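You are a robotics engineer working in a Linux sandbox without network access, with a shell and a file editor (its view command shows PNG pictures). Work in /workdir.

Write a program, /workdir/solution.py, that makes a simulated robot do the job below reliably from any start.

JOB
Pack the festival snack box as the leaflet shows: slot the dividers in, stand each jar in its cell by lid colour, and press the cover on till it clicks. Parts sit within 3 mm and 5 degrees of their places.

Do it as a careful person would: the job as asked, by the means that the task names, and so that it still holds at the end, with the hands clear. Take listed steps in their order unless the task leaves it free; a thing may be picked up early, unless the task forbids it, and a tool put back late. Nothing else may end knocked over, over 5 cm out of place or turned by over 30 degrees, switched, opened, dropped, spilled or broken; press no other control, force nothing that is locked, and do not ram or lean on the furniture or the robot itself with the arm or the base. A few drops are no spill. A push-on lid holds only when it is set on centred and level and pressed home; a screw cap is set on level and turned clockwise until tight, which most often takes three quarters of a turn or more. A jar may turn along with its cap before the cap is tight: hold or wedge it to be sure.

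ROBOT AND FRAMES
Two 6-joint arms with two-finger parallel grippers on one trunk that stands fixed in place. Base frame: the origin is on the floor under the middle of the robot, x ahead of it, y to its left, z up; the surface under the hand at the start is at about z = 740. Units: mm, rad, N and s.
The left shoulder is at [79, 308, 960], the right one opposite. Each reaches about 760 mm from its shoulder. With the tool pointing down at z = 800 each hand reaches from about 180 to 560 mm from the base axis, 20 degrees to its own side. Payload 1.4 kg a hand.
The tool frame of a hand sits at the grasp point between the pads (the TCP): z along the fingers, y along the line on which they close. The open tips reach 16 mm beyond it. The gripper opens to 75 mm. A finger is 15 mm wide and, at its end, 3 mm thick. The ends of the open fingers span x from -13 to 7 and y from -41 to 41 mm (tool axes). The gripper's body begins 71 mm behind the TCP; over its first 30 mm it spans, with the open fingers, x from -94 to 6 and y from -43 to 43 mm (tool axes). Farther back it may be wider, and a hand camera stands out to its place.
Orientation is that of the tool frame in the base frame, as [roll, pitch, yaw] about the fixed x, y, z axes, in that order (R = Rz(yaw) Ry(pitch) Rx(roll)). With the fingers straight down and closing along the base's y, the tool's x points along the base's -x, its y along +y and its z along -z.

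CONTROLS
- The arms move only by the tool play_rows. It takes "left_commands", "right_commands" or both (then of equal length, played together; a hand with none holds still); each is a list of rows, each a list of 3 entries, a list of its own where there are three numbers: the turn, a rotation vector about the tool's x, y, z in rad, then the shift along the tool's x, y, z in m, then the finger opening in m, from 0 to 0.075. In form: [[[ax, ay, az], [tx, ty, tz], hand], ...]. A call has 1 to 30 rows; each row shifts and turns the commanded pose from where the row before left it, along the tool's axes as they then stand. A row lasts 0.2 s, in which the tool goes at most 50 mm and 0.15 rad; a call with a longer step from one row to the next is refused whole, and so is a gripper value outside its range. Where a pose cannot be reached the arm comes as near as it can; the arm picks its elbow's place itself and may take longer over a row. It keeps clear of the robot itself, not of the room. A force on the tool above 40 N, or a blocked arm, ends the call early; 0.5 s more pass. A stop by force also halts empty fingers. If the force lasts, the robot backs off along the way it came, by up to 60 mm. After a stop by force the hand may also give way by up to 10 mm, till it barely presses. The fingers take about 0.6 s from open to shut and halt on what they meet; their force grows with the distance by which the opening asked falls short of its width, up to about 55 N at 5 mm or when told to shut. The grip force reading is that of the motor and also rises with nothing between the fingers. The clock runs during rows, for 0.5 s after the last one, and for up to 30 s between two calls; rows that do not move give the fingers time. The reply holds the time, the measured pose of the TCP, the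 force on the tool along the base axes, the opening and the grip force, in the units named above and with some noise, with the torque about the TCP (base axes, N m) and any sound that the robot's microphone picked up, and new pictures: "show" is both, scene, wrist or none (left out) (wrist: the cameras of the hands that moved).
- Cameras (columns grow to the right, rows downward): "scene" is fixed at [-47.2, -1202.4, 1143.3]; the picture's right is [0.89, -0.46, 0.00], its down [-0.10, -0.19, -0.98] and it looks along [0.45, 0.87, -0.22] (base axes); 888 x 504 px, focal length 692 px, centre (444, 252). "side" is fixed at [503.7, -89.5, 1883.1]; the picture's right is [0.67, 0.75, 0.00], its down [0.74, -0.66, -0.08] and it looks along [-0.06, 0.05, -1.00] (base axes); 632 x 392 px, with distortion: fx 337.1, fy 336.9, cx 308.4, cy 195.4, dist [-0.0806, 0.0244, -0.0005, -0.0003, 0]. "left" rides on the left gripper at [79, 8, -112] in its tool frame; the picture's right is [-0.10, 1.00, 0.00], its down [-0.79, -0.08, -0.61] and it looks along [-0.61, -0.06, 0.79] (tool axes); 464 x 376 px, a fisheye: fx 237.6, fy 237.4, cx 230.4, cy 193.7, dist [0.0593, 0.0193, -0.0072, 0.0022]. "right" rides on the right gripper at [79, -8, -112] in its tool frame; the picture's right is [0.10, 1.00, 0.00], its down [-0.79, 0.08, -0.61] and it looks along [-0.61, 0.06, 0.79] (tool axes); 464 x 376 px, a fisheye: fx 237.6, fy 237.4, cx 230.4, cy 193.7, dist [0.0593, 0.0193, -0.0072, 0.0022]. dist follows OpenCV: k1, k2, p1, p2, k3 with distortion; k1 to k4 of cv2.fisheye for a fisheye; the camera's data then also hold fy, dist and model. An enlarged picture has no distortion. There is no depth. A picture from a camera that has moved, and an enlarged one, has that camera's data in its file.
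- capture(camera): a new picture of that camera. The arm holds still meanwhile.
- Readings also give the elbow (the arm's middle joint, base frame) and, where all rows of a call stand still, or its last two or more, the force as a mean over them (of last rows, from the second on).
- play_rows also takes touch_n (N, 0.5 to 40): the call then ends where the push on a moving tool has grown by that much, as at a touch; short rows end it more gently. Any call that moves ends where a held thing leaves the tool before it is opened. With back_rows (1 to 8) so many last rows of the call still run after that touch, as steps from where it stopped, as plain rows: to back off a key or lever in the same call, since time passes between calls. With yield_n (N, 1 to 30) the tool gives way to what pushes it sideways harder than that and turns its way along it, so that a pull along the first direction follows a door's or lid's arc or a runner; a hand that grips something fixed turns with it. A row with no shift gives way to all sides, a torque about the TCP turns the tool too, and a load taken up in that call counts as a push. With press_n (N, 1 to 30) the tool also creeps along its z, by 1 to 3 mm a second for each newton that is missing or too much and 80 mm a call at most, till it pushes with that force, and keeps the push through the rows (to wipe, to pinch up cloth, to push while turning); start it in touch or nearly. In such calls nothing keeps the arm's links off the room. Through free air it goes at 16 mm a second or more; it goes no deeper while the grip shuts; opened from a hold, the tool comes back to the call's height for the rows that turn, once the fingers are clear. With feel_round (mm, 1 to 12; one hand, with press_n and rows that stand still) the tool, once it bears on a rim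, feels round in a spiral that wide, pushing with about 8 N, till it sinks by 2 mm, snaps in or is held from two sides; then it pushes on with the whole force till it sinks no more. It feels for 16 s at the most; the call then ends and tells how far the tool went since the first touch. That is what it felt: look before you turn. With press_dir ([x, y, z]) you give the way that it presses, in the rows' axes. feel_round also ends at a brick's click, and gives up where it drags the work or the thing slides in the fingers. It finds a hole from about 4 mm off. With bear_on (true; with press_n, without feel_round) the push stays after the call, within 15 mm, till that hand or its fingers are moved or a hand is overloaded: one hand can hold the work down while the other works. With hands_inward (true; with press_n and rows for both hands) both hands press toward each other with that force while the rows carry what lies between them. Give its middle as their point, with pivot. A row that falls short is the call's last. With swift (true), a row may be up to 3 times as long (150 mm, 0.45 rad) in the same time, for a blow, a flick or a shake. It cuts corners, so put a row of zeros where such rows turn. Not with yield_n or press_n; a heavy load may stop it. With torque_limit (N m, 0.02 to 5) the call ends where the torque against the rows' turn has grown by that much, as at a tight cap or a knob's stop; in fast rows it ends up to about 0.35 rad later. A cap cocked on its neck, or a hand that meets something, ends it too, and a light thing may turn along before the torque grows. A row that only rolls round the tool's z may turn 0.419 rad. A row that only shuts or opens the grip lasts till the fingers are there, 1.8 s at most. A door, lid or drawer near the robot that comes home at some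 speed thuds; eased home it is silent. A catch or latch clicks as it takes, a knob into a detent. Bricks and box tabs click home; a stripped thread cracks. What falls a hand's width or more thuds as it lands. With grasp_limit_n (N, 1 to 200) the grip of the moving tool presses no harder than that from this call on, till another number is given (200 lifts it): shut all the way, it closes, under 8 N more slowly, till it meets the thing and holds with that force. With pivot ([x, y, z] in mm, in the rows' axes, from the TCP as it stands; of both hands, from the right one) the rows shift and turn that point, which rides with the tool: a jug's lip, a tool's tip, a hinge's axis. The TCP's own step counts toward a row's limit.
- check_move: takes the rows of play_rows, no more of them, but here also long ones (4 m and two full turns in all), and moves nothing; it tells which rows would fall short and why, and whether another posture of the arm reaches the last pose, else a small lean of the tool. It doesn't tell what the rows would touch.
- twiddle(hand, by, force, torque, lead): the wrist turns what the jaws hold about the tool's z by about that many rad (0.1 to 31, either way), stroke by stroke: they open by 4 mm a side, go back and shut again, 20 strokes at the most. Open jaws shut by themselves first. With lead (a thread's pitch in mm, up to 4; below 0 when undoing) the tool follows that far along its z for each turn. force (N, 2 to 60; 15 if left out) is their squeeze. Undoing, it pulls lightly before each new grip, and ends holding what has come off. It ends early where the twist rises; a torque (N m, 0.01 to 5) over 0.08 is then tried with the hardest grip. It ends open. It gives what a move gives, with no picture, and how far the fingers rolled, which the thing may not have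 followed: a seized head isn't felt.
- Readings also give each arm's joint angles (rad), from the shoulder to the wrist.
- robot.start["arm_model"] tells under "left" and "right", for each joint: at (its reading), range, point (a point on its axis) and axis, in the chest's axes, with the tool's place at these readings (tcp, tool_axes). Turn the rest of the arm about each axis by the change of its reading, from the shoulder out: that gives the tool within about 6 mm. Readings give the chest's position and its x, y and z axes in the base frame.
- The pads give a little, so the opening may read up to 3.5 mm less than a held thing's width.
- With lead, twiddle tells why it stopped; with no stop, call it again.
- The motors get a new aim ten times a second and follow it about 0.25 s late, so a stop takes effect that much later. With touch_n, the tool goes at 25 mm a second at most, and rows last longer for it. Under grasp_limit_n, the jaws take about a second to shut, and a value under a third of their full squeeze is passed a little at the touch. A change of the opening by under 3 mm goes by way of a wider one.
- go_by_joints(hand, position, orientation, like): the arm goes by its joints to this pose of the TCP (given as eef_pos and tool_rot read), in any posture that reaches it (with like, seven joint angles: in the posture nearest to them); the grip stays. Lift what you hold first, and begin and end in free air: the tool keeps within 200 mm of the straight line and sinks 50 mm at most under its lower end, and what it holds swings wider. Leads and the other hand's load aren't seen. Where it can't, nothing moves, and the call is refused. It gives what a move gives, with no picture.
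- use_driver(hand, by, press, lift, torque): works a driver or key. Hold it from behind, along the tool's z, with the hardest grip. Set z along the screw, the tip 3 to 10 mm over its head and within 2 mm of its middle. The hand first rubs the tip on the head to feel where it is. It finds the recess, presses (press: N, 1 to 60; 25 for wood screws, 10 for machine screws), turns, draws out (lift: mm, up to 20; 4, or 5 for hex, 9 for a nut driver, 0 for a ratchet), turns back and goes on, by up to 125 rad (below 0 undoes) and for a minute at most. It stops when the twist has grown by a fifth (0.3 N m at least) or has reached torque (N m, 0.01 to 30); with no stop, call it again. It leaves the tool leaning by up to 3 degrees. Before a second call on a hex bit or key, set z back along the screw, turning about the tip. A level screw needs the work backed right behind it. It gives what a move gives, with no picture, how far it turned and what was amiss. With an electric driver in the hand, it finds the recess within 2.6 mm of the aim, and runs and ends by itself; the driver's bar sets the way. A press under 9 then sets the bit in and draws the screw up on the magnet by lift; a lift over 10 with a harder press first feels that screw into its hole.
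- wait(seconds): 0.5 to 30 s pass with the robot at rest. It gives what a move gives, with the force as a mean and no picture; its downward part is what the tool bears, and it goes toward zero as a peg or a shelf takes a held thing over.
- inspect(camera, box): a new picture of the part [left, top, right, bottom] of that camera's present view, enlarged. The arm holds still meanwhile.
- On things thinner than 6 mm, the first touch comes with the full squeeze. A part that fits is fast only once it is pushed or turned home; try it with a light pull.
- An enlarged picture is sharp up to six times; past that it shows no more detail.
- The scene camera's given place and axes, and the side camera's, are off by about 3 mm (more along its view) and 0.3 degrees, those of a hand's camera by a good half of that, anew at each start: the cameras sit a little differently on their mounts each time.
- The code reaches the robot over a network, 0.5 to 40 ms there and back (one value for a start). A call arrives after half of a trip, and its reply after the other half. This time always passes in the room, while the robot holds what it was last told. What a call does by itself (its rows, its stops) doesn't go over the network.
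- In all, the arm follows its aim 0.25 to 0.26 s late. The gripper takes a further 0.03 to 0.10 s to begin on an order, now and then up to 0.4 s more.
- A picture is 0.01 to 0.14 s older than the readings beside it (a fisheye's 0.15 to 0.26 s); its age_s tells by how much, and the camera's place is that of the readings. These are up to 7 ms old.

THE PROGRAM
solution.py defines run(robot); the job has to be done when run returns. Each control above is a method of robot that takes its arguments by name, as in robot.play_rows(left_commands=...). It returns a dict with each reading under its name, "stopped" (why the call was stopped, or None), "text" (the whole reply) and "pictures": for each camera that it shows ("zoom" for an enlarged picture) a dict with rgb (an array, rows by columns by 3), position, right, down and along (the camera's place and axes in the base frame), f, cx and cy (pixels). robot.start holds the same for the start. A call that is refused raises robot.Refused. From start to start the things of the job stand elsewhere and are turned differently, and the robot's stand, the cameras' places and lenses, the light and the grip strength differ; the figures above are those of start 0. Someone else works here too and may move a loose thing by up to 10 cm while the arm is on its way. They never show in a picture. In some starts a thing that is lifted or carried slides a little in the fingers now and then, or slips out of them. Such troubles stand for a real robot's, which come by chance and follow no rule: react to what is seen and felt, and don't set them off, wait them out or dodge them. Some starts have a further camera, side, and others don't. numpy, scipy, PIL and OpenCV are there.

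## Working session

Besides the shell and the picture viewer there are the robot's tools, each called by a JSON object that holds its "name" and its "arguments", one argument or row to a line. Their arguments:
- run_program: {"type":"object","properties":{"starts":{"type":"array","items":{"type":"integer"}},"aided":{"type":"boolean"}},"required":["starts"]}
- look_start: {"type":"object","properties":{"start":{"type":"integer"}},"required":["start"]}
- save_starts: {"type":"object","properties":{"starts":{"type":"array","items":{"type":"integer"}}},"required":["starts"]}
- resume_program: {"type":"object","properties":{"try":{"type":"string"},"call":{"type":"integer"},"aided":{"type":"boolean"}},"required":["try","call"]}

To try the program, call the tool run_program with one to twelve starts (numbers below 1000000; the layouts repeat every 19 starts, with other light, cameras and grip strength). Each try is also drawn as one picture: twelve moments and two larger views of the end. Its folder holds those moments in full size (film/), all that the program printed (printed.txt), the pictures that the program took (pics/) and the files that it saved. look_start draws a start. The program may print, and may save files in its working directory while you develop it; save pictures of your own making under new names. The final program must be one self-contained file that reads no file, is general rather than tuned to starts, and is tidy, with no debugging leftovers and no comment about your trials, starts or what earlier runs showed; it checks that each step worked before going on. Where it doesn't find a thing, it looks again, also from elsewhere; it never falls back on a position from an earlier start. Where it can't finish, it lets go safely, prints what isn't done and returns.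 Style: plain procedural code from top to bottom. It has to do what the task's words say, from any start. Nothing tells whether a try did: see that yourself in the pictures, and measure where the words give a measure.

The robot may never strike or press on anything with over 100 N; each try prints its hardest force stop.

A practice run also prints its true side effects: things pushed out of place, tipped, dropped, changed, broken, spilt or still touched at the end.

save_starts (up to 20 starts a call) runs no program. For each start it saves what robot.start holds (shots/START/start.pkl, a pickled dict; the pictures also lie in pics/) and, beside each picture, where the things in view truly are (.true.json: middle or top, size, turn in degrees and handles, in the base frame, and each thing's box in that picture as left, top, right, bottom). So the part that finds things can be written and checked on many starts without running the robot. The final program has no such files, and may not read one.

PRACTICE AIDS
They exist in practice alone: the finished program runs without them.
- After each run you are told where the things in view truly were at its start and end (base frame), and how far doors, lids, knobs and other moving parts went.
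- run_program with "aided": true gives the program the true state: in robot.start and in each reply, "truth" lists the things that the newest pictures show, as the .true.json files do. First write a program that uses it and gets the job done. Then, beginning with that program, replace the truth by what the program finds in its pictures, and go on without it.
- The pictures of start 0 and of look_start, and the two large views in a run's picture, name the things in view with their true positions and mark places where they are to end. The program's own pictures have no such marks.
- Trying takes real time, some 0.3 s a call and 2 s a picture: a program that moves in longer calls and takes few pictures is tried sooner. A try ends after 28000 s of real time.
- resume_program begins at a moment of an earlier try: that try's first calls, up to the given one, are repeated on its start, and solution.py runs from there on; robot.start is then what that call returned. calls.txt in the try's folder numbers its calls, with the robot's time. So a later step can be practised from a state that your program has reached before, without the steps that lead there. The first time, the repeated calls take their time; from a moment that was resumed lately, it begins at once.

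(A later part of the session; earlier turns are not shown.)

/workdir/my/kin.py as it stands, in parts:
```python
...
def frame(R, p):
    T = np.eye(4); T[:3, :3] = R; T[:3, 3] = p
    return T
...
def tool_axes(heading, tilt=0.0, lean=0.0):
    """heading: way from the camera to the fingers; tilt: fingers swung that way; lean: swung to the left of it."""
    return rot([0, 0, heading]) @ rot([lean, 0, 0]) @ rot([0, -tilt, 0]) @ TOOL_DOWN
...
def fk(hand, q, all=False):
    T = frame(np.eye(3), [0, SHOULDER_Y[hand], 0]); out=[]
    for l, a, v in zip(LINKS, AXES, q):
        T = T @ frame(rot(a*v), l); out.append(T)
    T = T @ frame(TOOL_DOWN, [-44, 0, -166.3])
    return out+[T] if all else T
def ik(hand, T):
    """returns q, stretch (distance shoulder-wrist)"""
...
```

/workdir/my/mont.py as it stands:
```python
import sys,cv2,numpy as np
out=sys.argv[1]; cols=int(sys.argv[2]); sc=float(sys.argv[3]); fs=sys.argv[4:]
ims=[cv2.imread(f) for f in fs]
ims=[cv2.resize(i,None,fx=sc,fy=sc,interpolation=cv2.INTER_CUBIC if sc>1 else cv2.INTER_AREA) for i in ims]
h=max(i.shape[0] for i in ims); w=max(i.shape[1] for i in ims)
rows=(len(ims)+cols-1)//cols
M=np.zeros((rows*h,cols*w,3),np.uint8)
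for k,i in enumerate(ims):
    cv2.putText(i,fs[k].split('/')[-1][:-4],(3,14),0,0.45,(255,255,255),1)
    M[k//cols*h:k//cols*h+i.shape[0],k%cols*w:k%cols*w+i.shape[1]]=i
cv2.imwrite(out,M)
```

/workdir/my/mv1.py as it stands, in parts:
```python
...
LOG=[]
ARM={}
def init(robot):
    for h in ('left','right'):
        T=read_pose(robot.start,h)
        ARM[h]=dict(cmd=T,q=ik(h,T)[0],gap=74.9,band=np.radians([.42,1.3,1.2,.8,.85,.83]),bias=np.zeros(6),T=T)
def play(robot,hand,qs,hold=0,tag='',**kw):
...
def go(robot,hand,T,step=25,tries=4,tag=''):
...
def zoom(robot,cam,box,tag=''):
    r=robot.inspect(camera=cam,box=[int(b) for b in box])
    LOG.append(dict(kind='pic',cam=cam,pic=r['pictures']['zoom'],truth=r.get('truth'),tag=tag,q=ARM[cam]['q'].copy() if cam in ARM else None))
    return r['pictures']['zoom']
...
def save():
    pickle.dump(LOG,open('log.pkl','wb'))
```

```bash
cd /workdir; head -c 1300 runs/004_start8/printed.txt; echo; grep -a "chest axes" runs/004_start8/printed.txt; cat > my/m6.py <<'E'
import sys; sys.path.insert(0,'my')
from kin import *
import pickle,cv2
np.set_printoptions(precision=2,suppress=True,linewidth=160)
im=np.full((4*260,6*260,3),255,np.uint8);row=0
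for s in (8,12):
  L=pickle.load(open(f'runs/004_start{s}/log.pkl','rb'))
  for h in ('left','right'):
    M=[m for m in L if m['kind']=='move' and m['hand']==h]
    for j in range(6):
        o=np.array([j*260+130,row*260+130])
        for g in range(-3,4):
            cv2.line(im,tuple(o+[g*40,-120]),tuple(o+[g*40,120]),(220,220,220) if g else (0,0,0));cv2.line(im,tuple(o+[-120,g*40]),tuple(o+[120,g*40]),(220,220,220) if g else (0,0,0))
        for m in M:
            x=np.clip(np.degrees(m['qc']-m['q0'])[j],-3.1,3.1);y=np.degrees(m['qc']-m['q'])[j]
            cv2.circle(im,tuple((o+[x*40,-y*40]).astype(int)),1,(255,0,0) if m['tag']=='fix' else (0,0,255),-1)
    row+=1
    G=[m for m in M if m['tag']=='go']
    lead=np.degrees([m['qc']-m['q'] for m in G])
    print(s,h,'pos',np.array([np.mean(l[l>0]) for l in lead.T]),'neg',np.array([np.mean(l[l<0]) for l in lead.T]),'sd',np.array([np.std(l[l>0]) for l in lead.T]),np.array([np.std(l[l<0]) for l in lead.T]))
cv2.imwrite('my/a.png',im)
E
python3 my/m6.py; python3 -c "import matplotlib" ; python3 -c "import mujoco"; which gcc
```

```text
{'stopped': None, 'text': 'every row is in reach', 'every row is in reach': '', 'pictures': {}}
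{'stopped': None, 'text': 'left hand would fall short: row 2 (row 2: joint 4 at its end (1 is at the shoulder); short by 497.0 mm and 0.0 rad; no clear posture reaches the last pose from here)', 'left hand would fall short': 'row 2 (row 2: joint 4 at its end (1 is at the shoulder); short by 497.0 mm and 0.0 rad; no clear posture reaches the last pose from here)', 'pictures': {}}
clock: 1.9
left_eef_pos: [202.8, 485.6, 978.7]
left_tool_rot: [3.126, 0.005, -2.22]
left_force: [1.9, 2.3, 1.1]
left_wrist_torque: [0.05, 0.01, 0.05]
left_width: 75.1
left_grasp_force: 0.0
left_joint angles: [-0.906, 0.019, 0.0, 1.812, 1.307, 1.587, 0.016]
left_elbow: [75.1, 319.9, 1223.9]
right_eef_pos: [235.2, -492.9, 965.4]
right_tool_rot: [-3.14, 0.0, 3.128]
right_force: [0.6, -0.1, -0.7]
right_wrist_torque: [-0.01, -0.04, -0.01]
right_width: 75.1
right_grasp_force: 0.0
right_joint angles: [-0.723, 0.077, 0.0, 1.803, 1.26, 1.571, -0.709]
right_elbow: [89.8, -327.0, 1223.0]
chest position: [0.2, 0.0, 960.1]
chest axes: [[1.0, 0.0001, 0.0], [-0.0001, 1.0, 0.0], [0.0, 0.0, 1.0]] [ 0.09 -1.09  0.85  0.51 -0.9  -1.32]
clock: 2.8
left_eef_pos: [202.6, 485.1, 978.5]
left_tool_rot: [3.131, 0.002, -2.234]
left_force
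chest axes: [[1.0, 0.0001, 0.0], [-0.0001, 1.0, 0.0], [0.0, 0.0, 1.0]] [ 0.09 -1.09  0.85  0.51 -0.9  -1.32]
chest axes: [[1.0, 0.0, 0.0], [0.0, 1.0, 0.0], [0.0, 0.0, 1.0]] [-0.04 -0.94  1.1   0.76  0.01 -4.39]
8 left pos [0.44 1.32 0.73 0.82 0.82 0.74] neg [-0.36 -1.7  -1.25 -0.86 -0.8  -0.81] sd [0.11 0.31 0.24 0.24 0.17 0.15] [0.1  0.18 0.39 0.18 0.15 0.23]
8 right pos [0.37 1.64 0.52 1.   0.76 0.9 ] neg [-0.33 -1.68 -1.52 -0.71 -0.73 -0.92] sd [0.13 0.47 0.25 0.31 0.14 0.16] [0.13 0.21 0.56 0.28 0.2  0.16]
12 left pos [0.39 1.46 0.83 1.02 0.73 0.88] neg [-0.43 -1.72 -1.43 -1.01 -0.78 -0.77] sd [0.17 0.44 0.31 0.39 0.19 0.14] [0.16 0.3  0.52 0.23 0.21 0.2 ]
12 right pos [0.34 1.33 0.76 0.86 0.68 0.87] neg [-0.32 -1.74 -1.09 -0.94 -0.67 -0.83] sd [0.12 0.35 0.35 0.31 0.14 0.13] [0.08 0.18 0.44 0.24 0.14 0.11]Traceback (most recent call last):
  File "<string>", line 1, in <module>
    import matplotlib
ModuleNotFoundError: No module named 'matplotlib'
which: no gcc in (/usr/local/sbin:/usr/local/bin:/usr/sbin:/usr/bin:/sbin:/bin)
```

View /workdir/my/a.png

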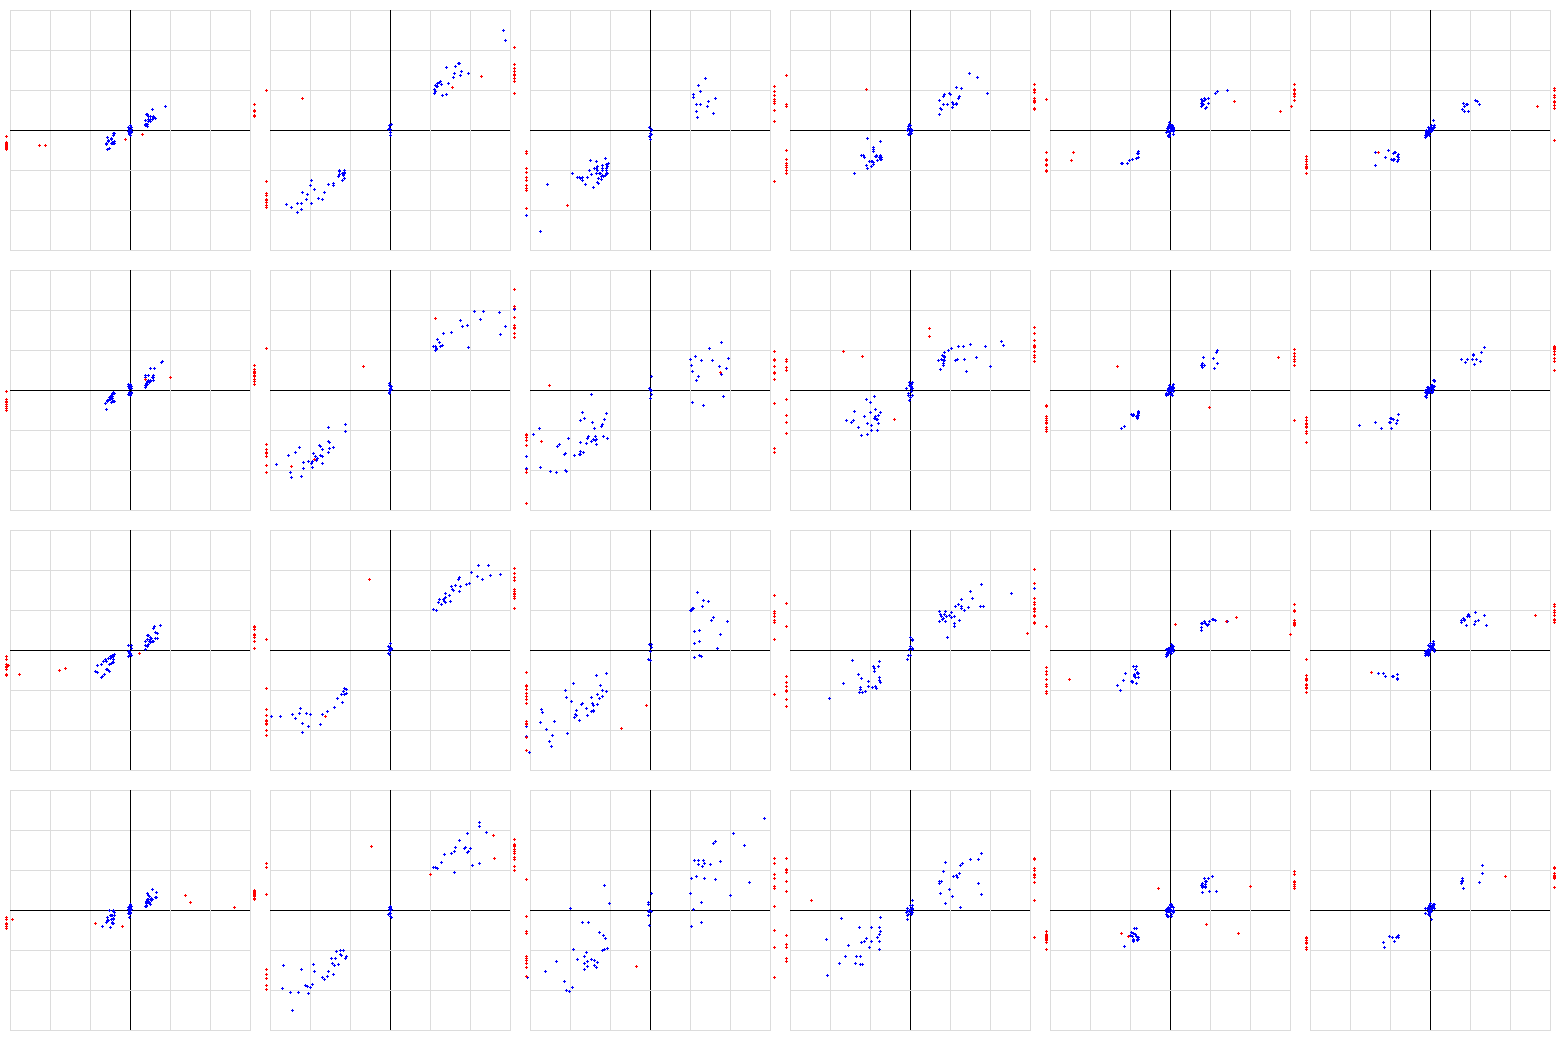

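```bash
cd /workdir && cat > my/e3.py <<'E'
def run(robot):
    init(robot)
    L=[t['centre'] for t in robot.start['truth'] if t['name']=='long divider']
    B=np.array([min(l[0] for l in L)+175,L[0][1],752.])
    h='left';a=ARM[h]
    T=frame(tool_axes(-.5,.3),B+[-20,0,100])
    go(robot,h,T,tries=0)
    q0=ik(h,T)[0];b=np.radians([.4,1.55,1.05,.9,.8,.83])
    for k,s in enumerate(np.r_[np.arange(0,20),np.arange(20,-20,-1),np.arange(-20,21)]):
        play(robot,h,[q0+b*s/8*[1,1,-1,1,1,1]],tag='tri')
        if k%4==0: zoom(robot,h,[92,30,372,310],'tri')
    rng=np.random.default_rng(1)
    for name,amps in (('d1',np.linspace(1.5,.3,12)*(-1)**np.arange(12)),('d2',np.linspace(2.2,.3,24)*(-1)**np.arange(24)),('d3',np.repeat(np.linspace(1.4,.3,12)*(-1)**np.arange(12),2)),('d4',np.linspace(2.2,.3,24)*(-1)**np.arange(24))):
        for i in range(12):
            q=q0+rng.uniform(-1,1,6)*b*.6
            sg=np.array([1,1,-1,1,1,1]) if name!='d4' else 1
            play(robot,h,[q+s*b*sg for s in amps]+[q],tag=name)
            if name=='d2': zoom(robot,h,[92,30,372,310],'d2')
    for i in range(20):
        q=q0+rng.uniform(-1,1,6)*b*.6
        c0=ik(h,a['cmd'])[0];c1=q+np.sign(q-a['q'])*b
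        play(robot,h,[c0+(c1-c0)*(1-(1-t)**2) for t in np.linspace(0,1,11)[1:]],tag='ramp');LOG[-1]['want']=q
    save()
E
cat my/kin.py my/mv1.py my/e3.py > solution.py
```

```text
(no output)
```

{"name": "run_program", "arguments": {
  "starts": [12],
  "aided": true
}}

```text
start 12: the program ran to its end; ended at 413 s after 220 calls; force stops 0; side effects: none; picture: runs/005_start12/film.png
truly, at the start (base frame, mm): long divider middle [342.0, 50.0, 766.0], turned -90.0 degrees; long divider middle [380.0, 50.0, 766.0], turned -90.0 degrees; short divider middle [332.0, 330.0, 766.0], turned -90.0 degrees; short divider middle [367.0, 330.0, 766.0], turned -90.0 degrees; short divider middle [402.0, 330.0, 766.0], turned -90.0 degrees; boondi jar middle [462.0, -275.0, 778.0], turned -90.0 degrees; laddu jar middle [631.0, -121.0, 778.0], turned -120.0 degrees; murukku jar middle [382.0, -191.0, 778.0], turned 62.0 degrees; chegodi jar middle [624.0, -291.0, 778.0], turned 38.0 degrees; murukku jar middle [462.0, -125.0, 778.0], turned -90.0 degrees; chegodi jar middle [327.0, -353.0, 778.0], turned 101.0 degrees; chegodi jar middle [594.0, -192.0, 778.0], turned 22.0 degrees; murukku jar middle [473.0, -339.0, 778.0], turned 82.0 degrees; chegodi jar middle [372.0, -125.0, 778.0], turned -90.0 degrees; murukku jar middle [598.0, -370.0, 778.0], turned 159.0 degrees; laddu jar middle [404.0, -300.0, 778.0], turned -96.0 degrees
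truly, at the end (base frame, mm): long divider middle [342.0, 50.0, 766.0], turned -90.0 degrees; long divider middle [380.0, 50.0, 766.0], turned -90.0 degrees; short divider middle [332.0, 330.0, 766.0], turned -90.0 degrees; short divider middle [367.0, 330.0, 766.0], turned -90.0 degrees; short divider middle [402.0, 330.0, 766.0], turned -90.0 degrees; boondi jar middle [462.0, -275.0, 778.0], turned -90.0 degrees; laddu jar middle [631.0, -121.0, 778.0], turned -120.0 degrees; murukku jar middle [382.0, -191.0, 778.0], turned 62.0 degrees; chegodi jar middle [624.0, -291.0, 778.0], turned 38.0 degrees; murukku jar middle [462.0, -125.0, 778.0], turned -90.0 degrees; chegodi jar middle [327.0, -353.0, 778.0], turned 101.0 degrees; chegodi jar middle [594.0, -192.0, 778.0], turned 22.0 degrees; murukku jar middle [473.0, -339.0, 778.0], turned 82.0 degrees; chegodi jar middle [372.0, -125.0, 778.0], turned -90.0 degrees; murukku jar middle [598.0, -370.0, 778.0], turned 159.0 degrees; laddu jar middle [404.0, -300.0, 778.0], turned -96.0 degrees
 left 0 4.0 err [ 3.4 -0.2  2.5] e [-0.24 -0.17  0.82 -0.13  0.35  0.49] lead [ 0.18  1.13 -0.38 -0.93 -0.5  -0.34] 474
```

```bash
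cd /workdir; cat > my/m7.py <<'E'
import sys; sys.path.insert(0,'my')
from kin import *
import pickle,cv2,glob
np.set_printoptions(precision=2,suppress=True,linewidth=160)
im=np.full((2*420,3*420,3),255,np.uint8)
L=pickle.load(open(sorted(glob.glob('runs/*/log.pkl'))[-1],'rb'))
M=[m for m in L if m['kind']=='move' and m['tag']=='tri']
for j in range(6):
    o=np.array([j%3*420+210,j//3*420+210]);k=[180,50,70,80,80,80][j]
    for g in range(-4,5):
        if abs(g*k)<205: cv2.line(im,tuple(o+[g*k,-200]),tuple(o+[g*k,200]),(220,220,220) if g else (0,0,0));cv2.line(im,tuple(o+[-200,g*k]),tuple(o+[200,g*k]),(220,220,220) if g else (0,0,0))
    P=np.array([o+[np.degrees(m['qc']-M[0]['qc'])[j]*k,-k*np.degrees(m['q']-M[0]['qc'])[j]] for m in M]).astype(np.int32)
    cv2.polylines(im,[P],False,(255,0,0),1,cv2.LINE_AA)
cv2.imwrite('my/a.png',im)
for t in ('d1','d2','d3','d4','ramp'):
    M=[m for m in L if m['kind']=='move' and m['tag']==t]
    e=np.degrees([m['q']-m.get('want',m['qc']) for m in M]); p=np.array([fk('left',m['q'])[:3,3]-fk('left',m.get('want',m['qc']))[:3,3] for m in M])
    print(t,e.mean(0),e.std(0),p.mean(0),p.std(0))
E
python3 my/m7.py
```

```text
d1 [ 0.1   0.74  0.21 -0.06  0.18  0.09] [0.08 0.48 0.41 0.18 0.16 0.16] [-1.28  2.22 -7.22] [2.18 1.06 4.63]
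d2 [-0.04  0.44  0.23 -0.14  0.1   0.01] [0.07 0.34 0.55 0.33 0.07 0.06] [-1.24  0.61 -4.74] [1.4  0.79 3.02]
d3 [ 0.07  0.47  0.46 -0.34  0.06 -0.12] [0.06 0.29 0.34 0.22 0.06 0.06] [-1.06  1.59 -6.  ] [1.31 0.55 2.69]
d4 [ 0.2   0.4   0.52 -0.21  0.06 -0.15] [0.1  0.21 0.52 0.26 0.13 0.15] [-1.03  2.9  -5.77] [1.88 0.93 3.1 ]
ramp [ 0.14  0.37  0.25 -0.34  0.01 -0.09] [0.11 0.24 0.51 0.34 0.14 0.15] [ 0.25  1.41 -4.14] [1.93 1.31 2.81]
```

View /workdir/my/a.png

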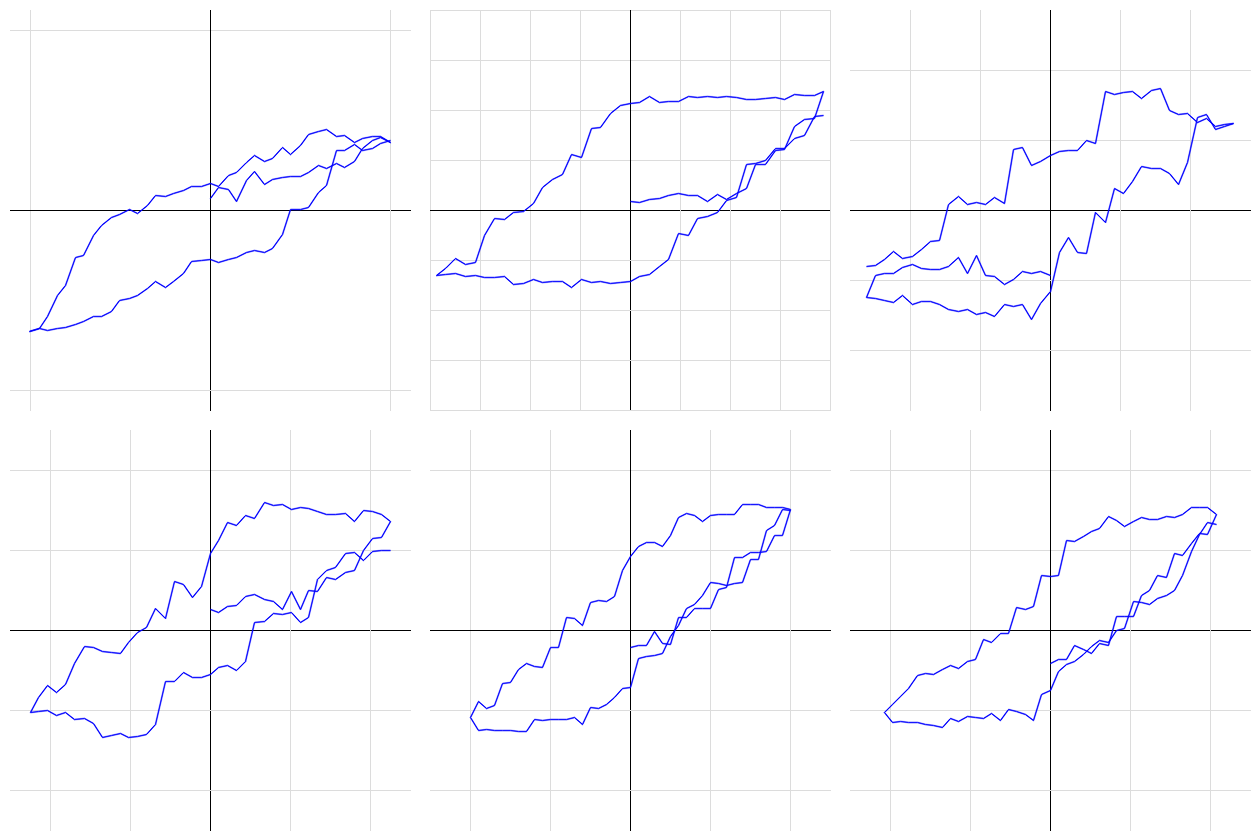

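```bash
cd /workdir
cat > my/m8.py <<'E'
import pickle,cv2,numpy as np,sys
L=pickle.load(open('runs/004_start8/log.pkl','rb'))
P=[m for m in L if m['kind']=='pic' and m['cam']=='side']
def rect(c,O,U,V,w,h,s):
    K=np.array([[c['f'],0,c['cx']-.5],[0,c['f'],c['cy']-.5],[0,0,1]])@np.array([c['right'],c['down'],c['along']])
    H=K@np.c_[np.array(U)/s,np.array(V)/s,np.array(O)-c['position']]
    return cv2.warpPerspective(c['rgb'][:,:,::-1],H,(int(w*s),int(h*s)),flags=cv2.WARP_INVERSE_MAP|cv2.INTER_CUBIC)
def grid(im,s,step=5):
    for x in range(0,im.shape[1],int(step*s)):
        for y in range(0,im.shape[0],int(step*s)): cv2.circle(im,(x,y),1,(255,255,0),-1)
    return im
import json
def cam(n):
    c=json.load(open(f'runs/002_start8/pics/{n:03d}_zoom.json'));c['rgb']=cv2.imread(f'runs/002_start8/pics/{n:03d}_zoom.png')[:,:,::-1];c['position']=np.array(c['position']);return c
if __name__=='__main__':
    a=grid(rect(cam(10),[555,-54,795],[-1,0,0],[0,0,-1],190,50,8),8)
    b=grid(rect(cam(9),[560,172.5,795],[-1,0,0],[0,0,-1],190,50,8),8)
    c=grid(rect(cam(15),[477+47*.81,343+47*.586,820],[-.81,-.586,0],[0,0,-1],95,50,8),8)
    d=grid(rect(cam(14),[580,464.5,795],[-1,0,0],[0,0,-1],95,50,8),8)
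    cv2.imwrite('my/a.png',np.vstack([a,b,np.hstack([c,d])]))
E
python3 my/m8.py; cat > solution.py <<'E'
E
cat > my/e4.py <<'E'
def run(robot):
    init(robot)
    L=[t['centre'] for t in robot.start['truth'] if t['name']=='long divider']
    B=np.array([min(l[0] for l in L)+175,L[0][1],752.])
    for h,hd,tilt,p,boxes in (('left',0,.6,[-175,280,75],[[130,110,330,310],[190,150,270,230],[130,150,210,230]]),
                        ('left',0,.6,[-10,290,90],[[92,30,372,310],[190,130,270,210]]),
                        ('left',-.2,.6,[-160,30,75],[[130,110,330,310],[190,150,270,230],[260,150,340,230]]),
                        ('left',0,.6,[45,58,70],[[130,110,330,310],[190,130,270,210]]),
                        ('left',0,0,[-250,290,200],[[92,30,372,310]]),
                        ('right',.3,.6,[-160,-180,85],[[130,110,330,310],[180,110,280,210]])):
        if h=='right': go(robot,h,frame(tool_axes(hd,tilt),B+p+[0,0,60]),tries=0)
        go(robot,h,frame(tool_axes(hd,tilt),B+p),tries=0)
        for b in boxes: zoom(robot,h,b,'geo')
    save()
E
cat my/kin.py my/mv1.py my/e4.py > solution.py
```

```text
(no output)
```

View /workdir/my/a.png

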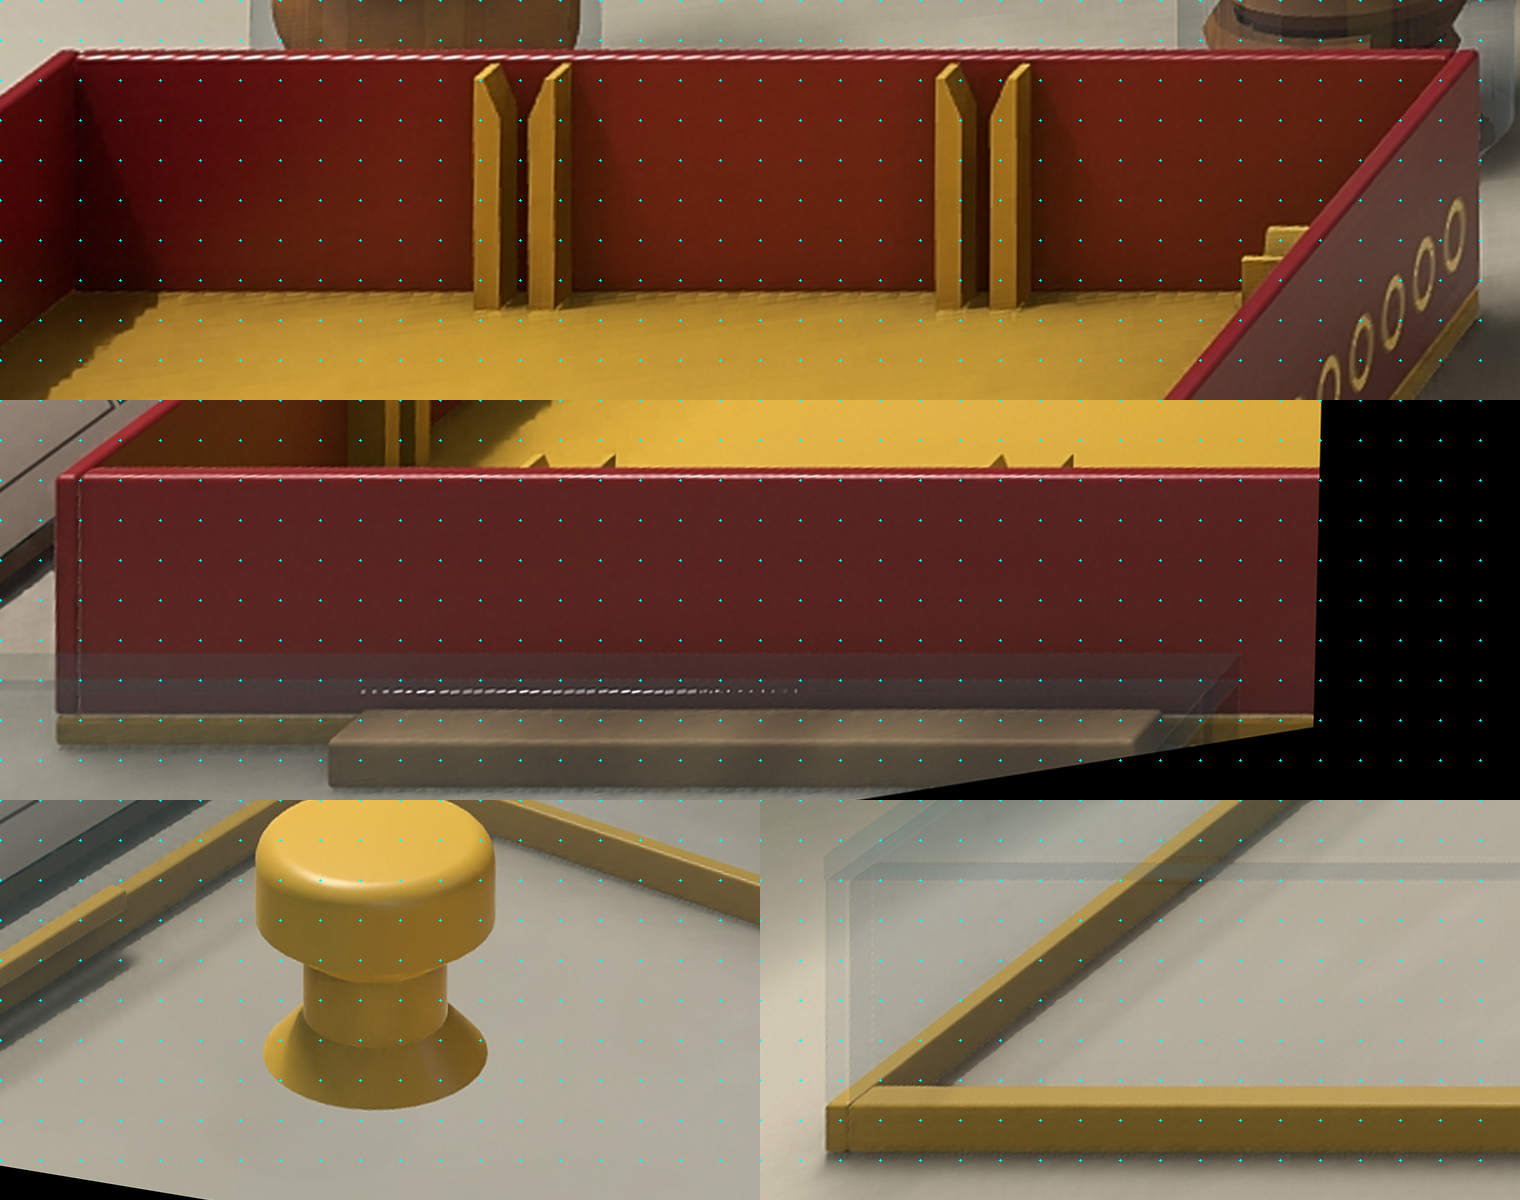

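{"name": "run_program", "arguments": {
  "starts": [18],
  "aided": true
}}

```text
start 18: the program ran to its end; ended at 26 s after 20 calls; force stops 0; side effects: none; picture: runs/006_start18/film.png
truly, at the start (base frame, mm): long divider middle [342.0, 150.0, 766.0], turned -90.0 degrees; long divider middle [380.0, 150.0, 766.0], turned -90.0 degrees; short divider middle [332.0, 430.0, 766.0], turned -90.0 degrees; short divider middle [367.0, 430.0, 766.0], turned -90.0 degrees; short divider middle [402.0, 430.0, 766.0], turned -90.0 degrees; boondi jar middle [454.0, -168.0, 778.0], turned -14.0 degrees; laddu jar middle [546.0, -66.0, 778.0], turned -172.0 degrees; murukku jar middle [372.0, -100.0, 778.0], turned -90.0 degrees; chegodi jar middle [582.0, -177.0, 778.0], turned 167.0 degrees; murukku jar middle [462.0, -25.0, 778.0], turned -90.0 degrees; chegodi jar middle [385.0, -239.0, 778.0], turned -6.0 degrees; chegodi jar middle [636.0, -89.0, 778.0], turned -139.0 degrees; murukku jar middle [462.0, -250.0, 778.0], turned -90.0 degrees; chegodi jar middle [372.0, -25.0, 778.0], turned -90.0 degrees; murukku jar middle [528.0, -286.0, 778.0], turned -31.0 degrees; laddu jar middle [371.0, -164.0, 778.0], turned 10.0 degrees
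truly, at the end (base frame, mm): long divider middle [342.0, 150.0, 766.0], turned -90.0 degrees; long divider middle [380.0, 150.0, 766.0], turned -90.0 degrees; short divider middle [332.0, 430.0, 766.0], turned -90.0 degrees; short divider middle [367.0, 430.0, 766.0], turned -90.0 degrees; short divider middle [402.0, 430.0, 766.0], turned -90.0 degrees; boondi jar middle [454.0, -168.0, 778.0], turned -14.0 degrees; laddu jar middle [546.0, -66.0, 778.0], turned -172.0 degrees; murukku jar middle [372.0, -100.0, 778.0], turned -90.0 degrees; chegodi jar middle [582.0, -177.0, 778.0], turned 167.0 degrees; murukku jar middle [462.0, -25.0, 778.0], turned -90.0 degrees; chegodi jar middle [385.0, -239.0, 778.0], turned -6.0 degrees; chegodi jar middle [636.0, -89.0, 778.0], turned -139.0 degrees; murukku jar middle [462.0, -250.0, 778.0], turned -90.0 degrees; chegodi jar middle [372.0, -25.0, 778.0], turned -90.0 degrees; murukku jar middle [528.0, -286.0, 778.0], turned -31.0 degrees; laddu jar middle [371.0, -164.0, 778.0], turned 10.0 degrees
 left 0 4.8 err [-4.6 -2.6 -6. ] e [-0.03 -0.78 -0.4  -0.18  0.06  0.13] lead [ 0.39  0.52  0.8  -0.98 -0.79 -0.7 ] 222
 left 0 7.9 err [2.2 1.5 1.4] e [ 0.06 -0.11  0.42  0.06 -0.38  0.14] lead [-0.36  1.19 -0.78  0.86  0.47  0.97] 369
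 left 0 12.6 err [-2.2  0.9 -0.9] e [ 0.11  0.26 -0.53  0.18 -0.17  0.02] lead [-0.31 -1.04  0.67  0.98  0.68  0.85] 222
 left 0 16.1 err [1.7 0.9 0.4] e [-0.1  -0.06  0.06  0.34 -0.07  0.15] lead [ 0.32  1.24 -1.14  1.14  0.78  0.98] 402
 left 0 21.7 err [-0.2  0.8 -0.4] e [-0.03  0.24 -0.32  0.41 -0.25 -0.06] lead [ 0.39 -1.06 -1.52  1.21  0.6  -0.89] 354
 right 0 24.1 err [-2.9 -2.2 -4.4] e [-0.08 -0.29 -0.35 -0.35  0.02  0.16] lead [ 0.34  1.01  0.85 -1.15 -0.83  0.99] 334
 right 0 25.7 err [-2.5 -3.8 -5.5] e [ 0.14 -0.56 -0.23 -0.41 -0.09 -0.16] lead [-0.28  0.74  0.97 -1.21  0.76  0.67] 310
```

```bash
cd /workdir && python3 my/mont.py my/a.png 4 1 $(ls runs/006_start18/pics/*zoom.png | sed 9d)
```

```text
(no output)
```

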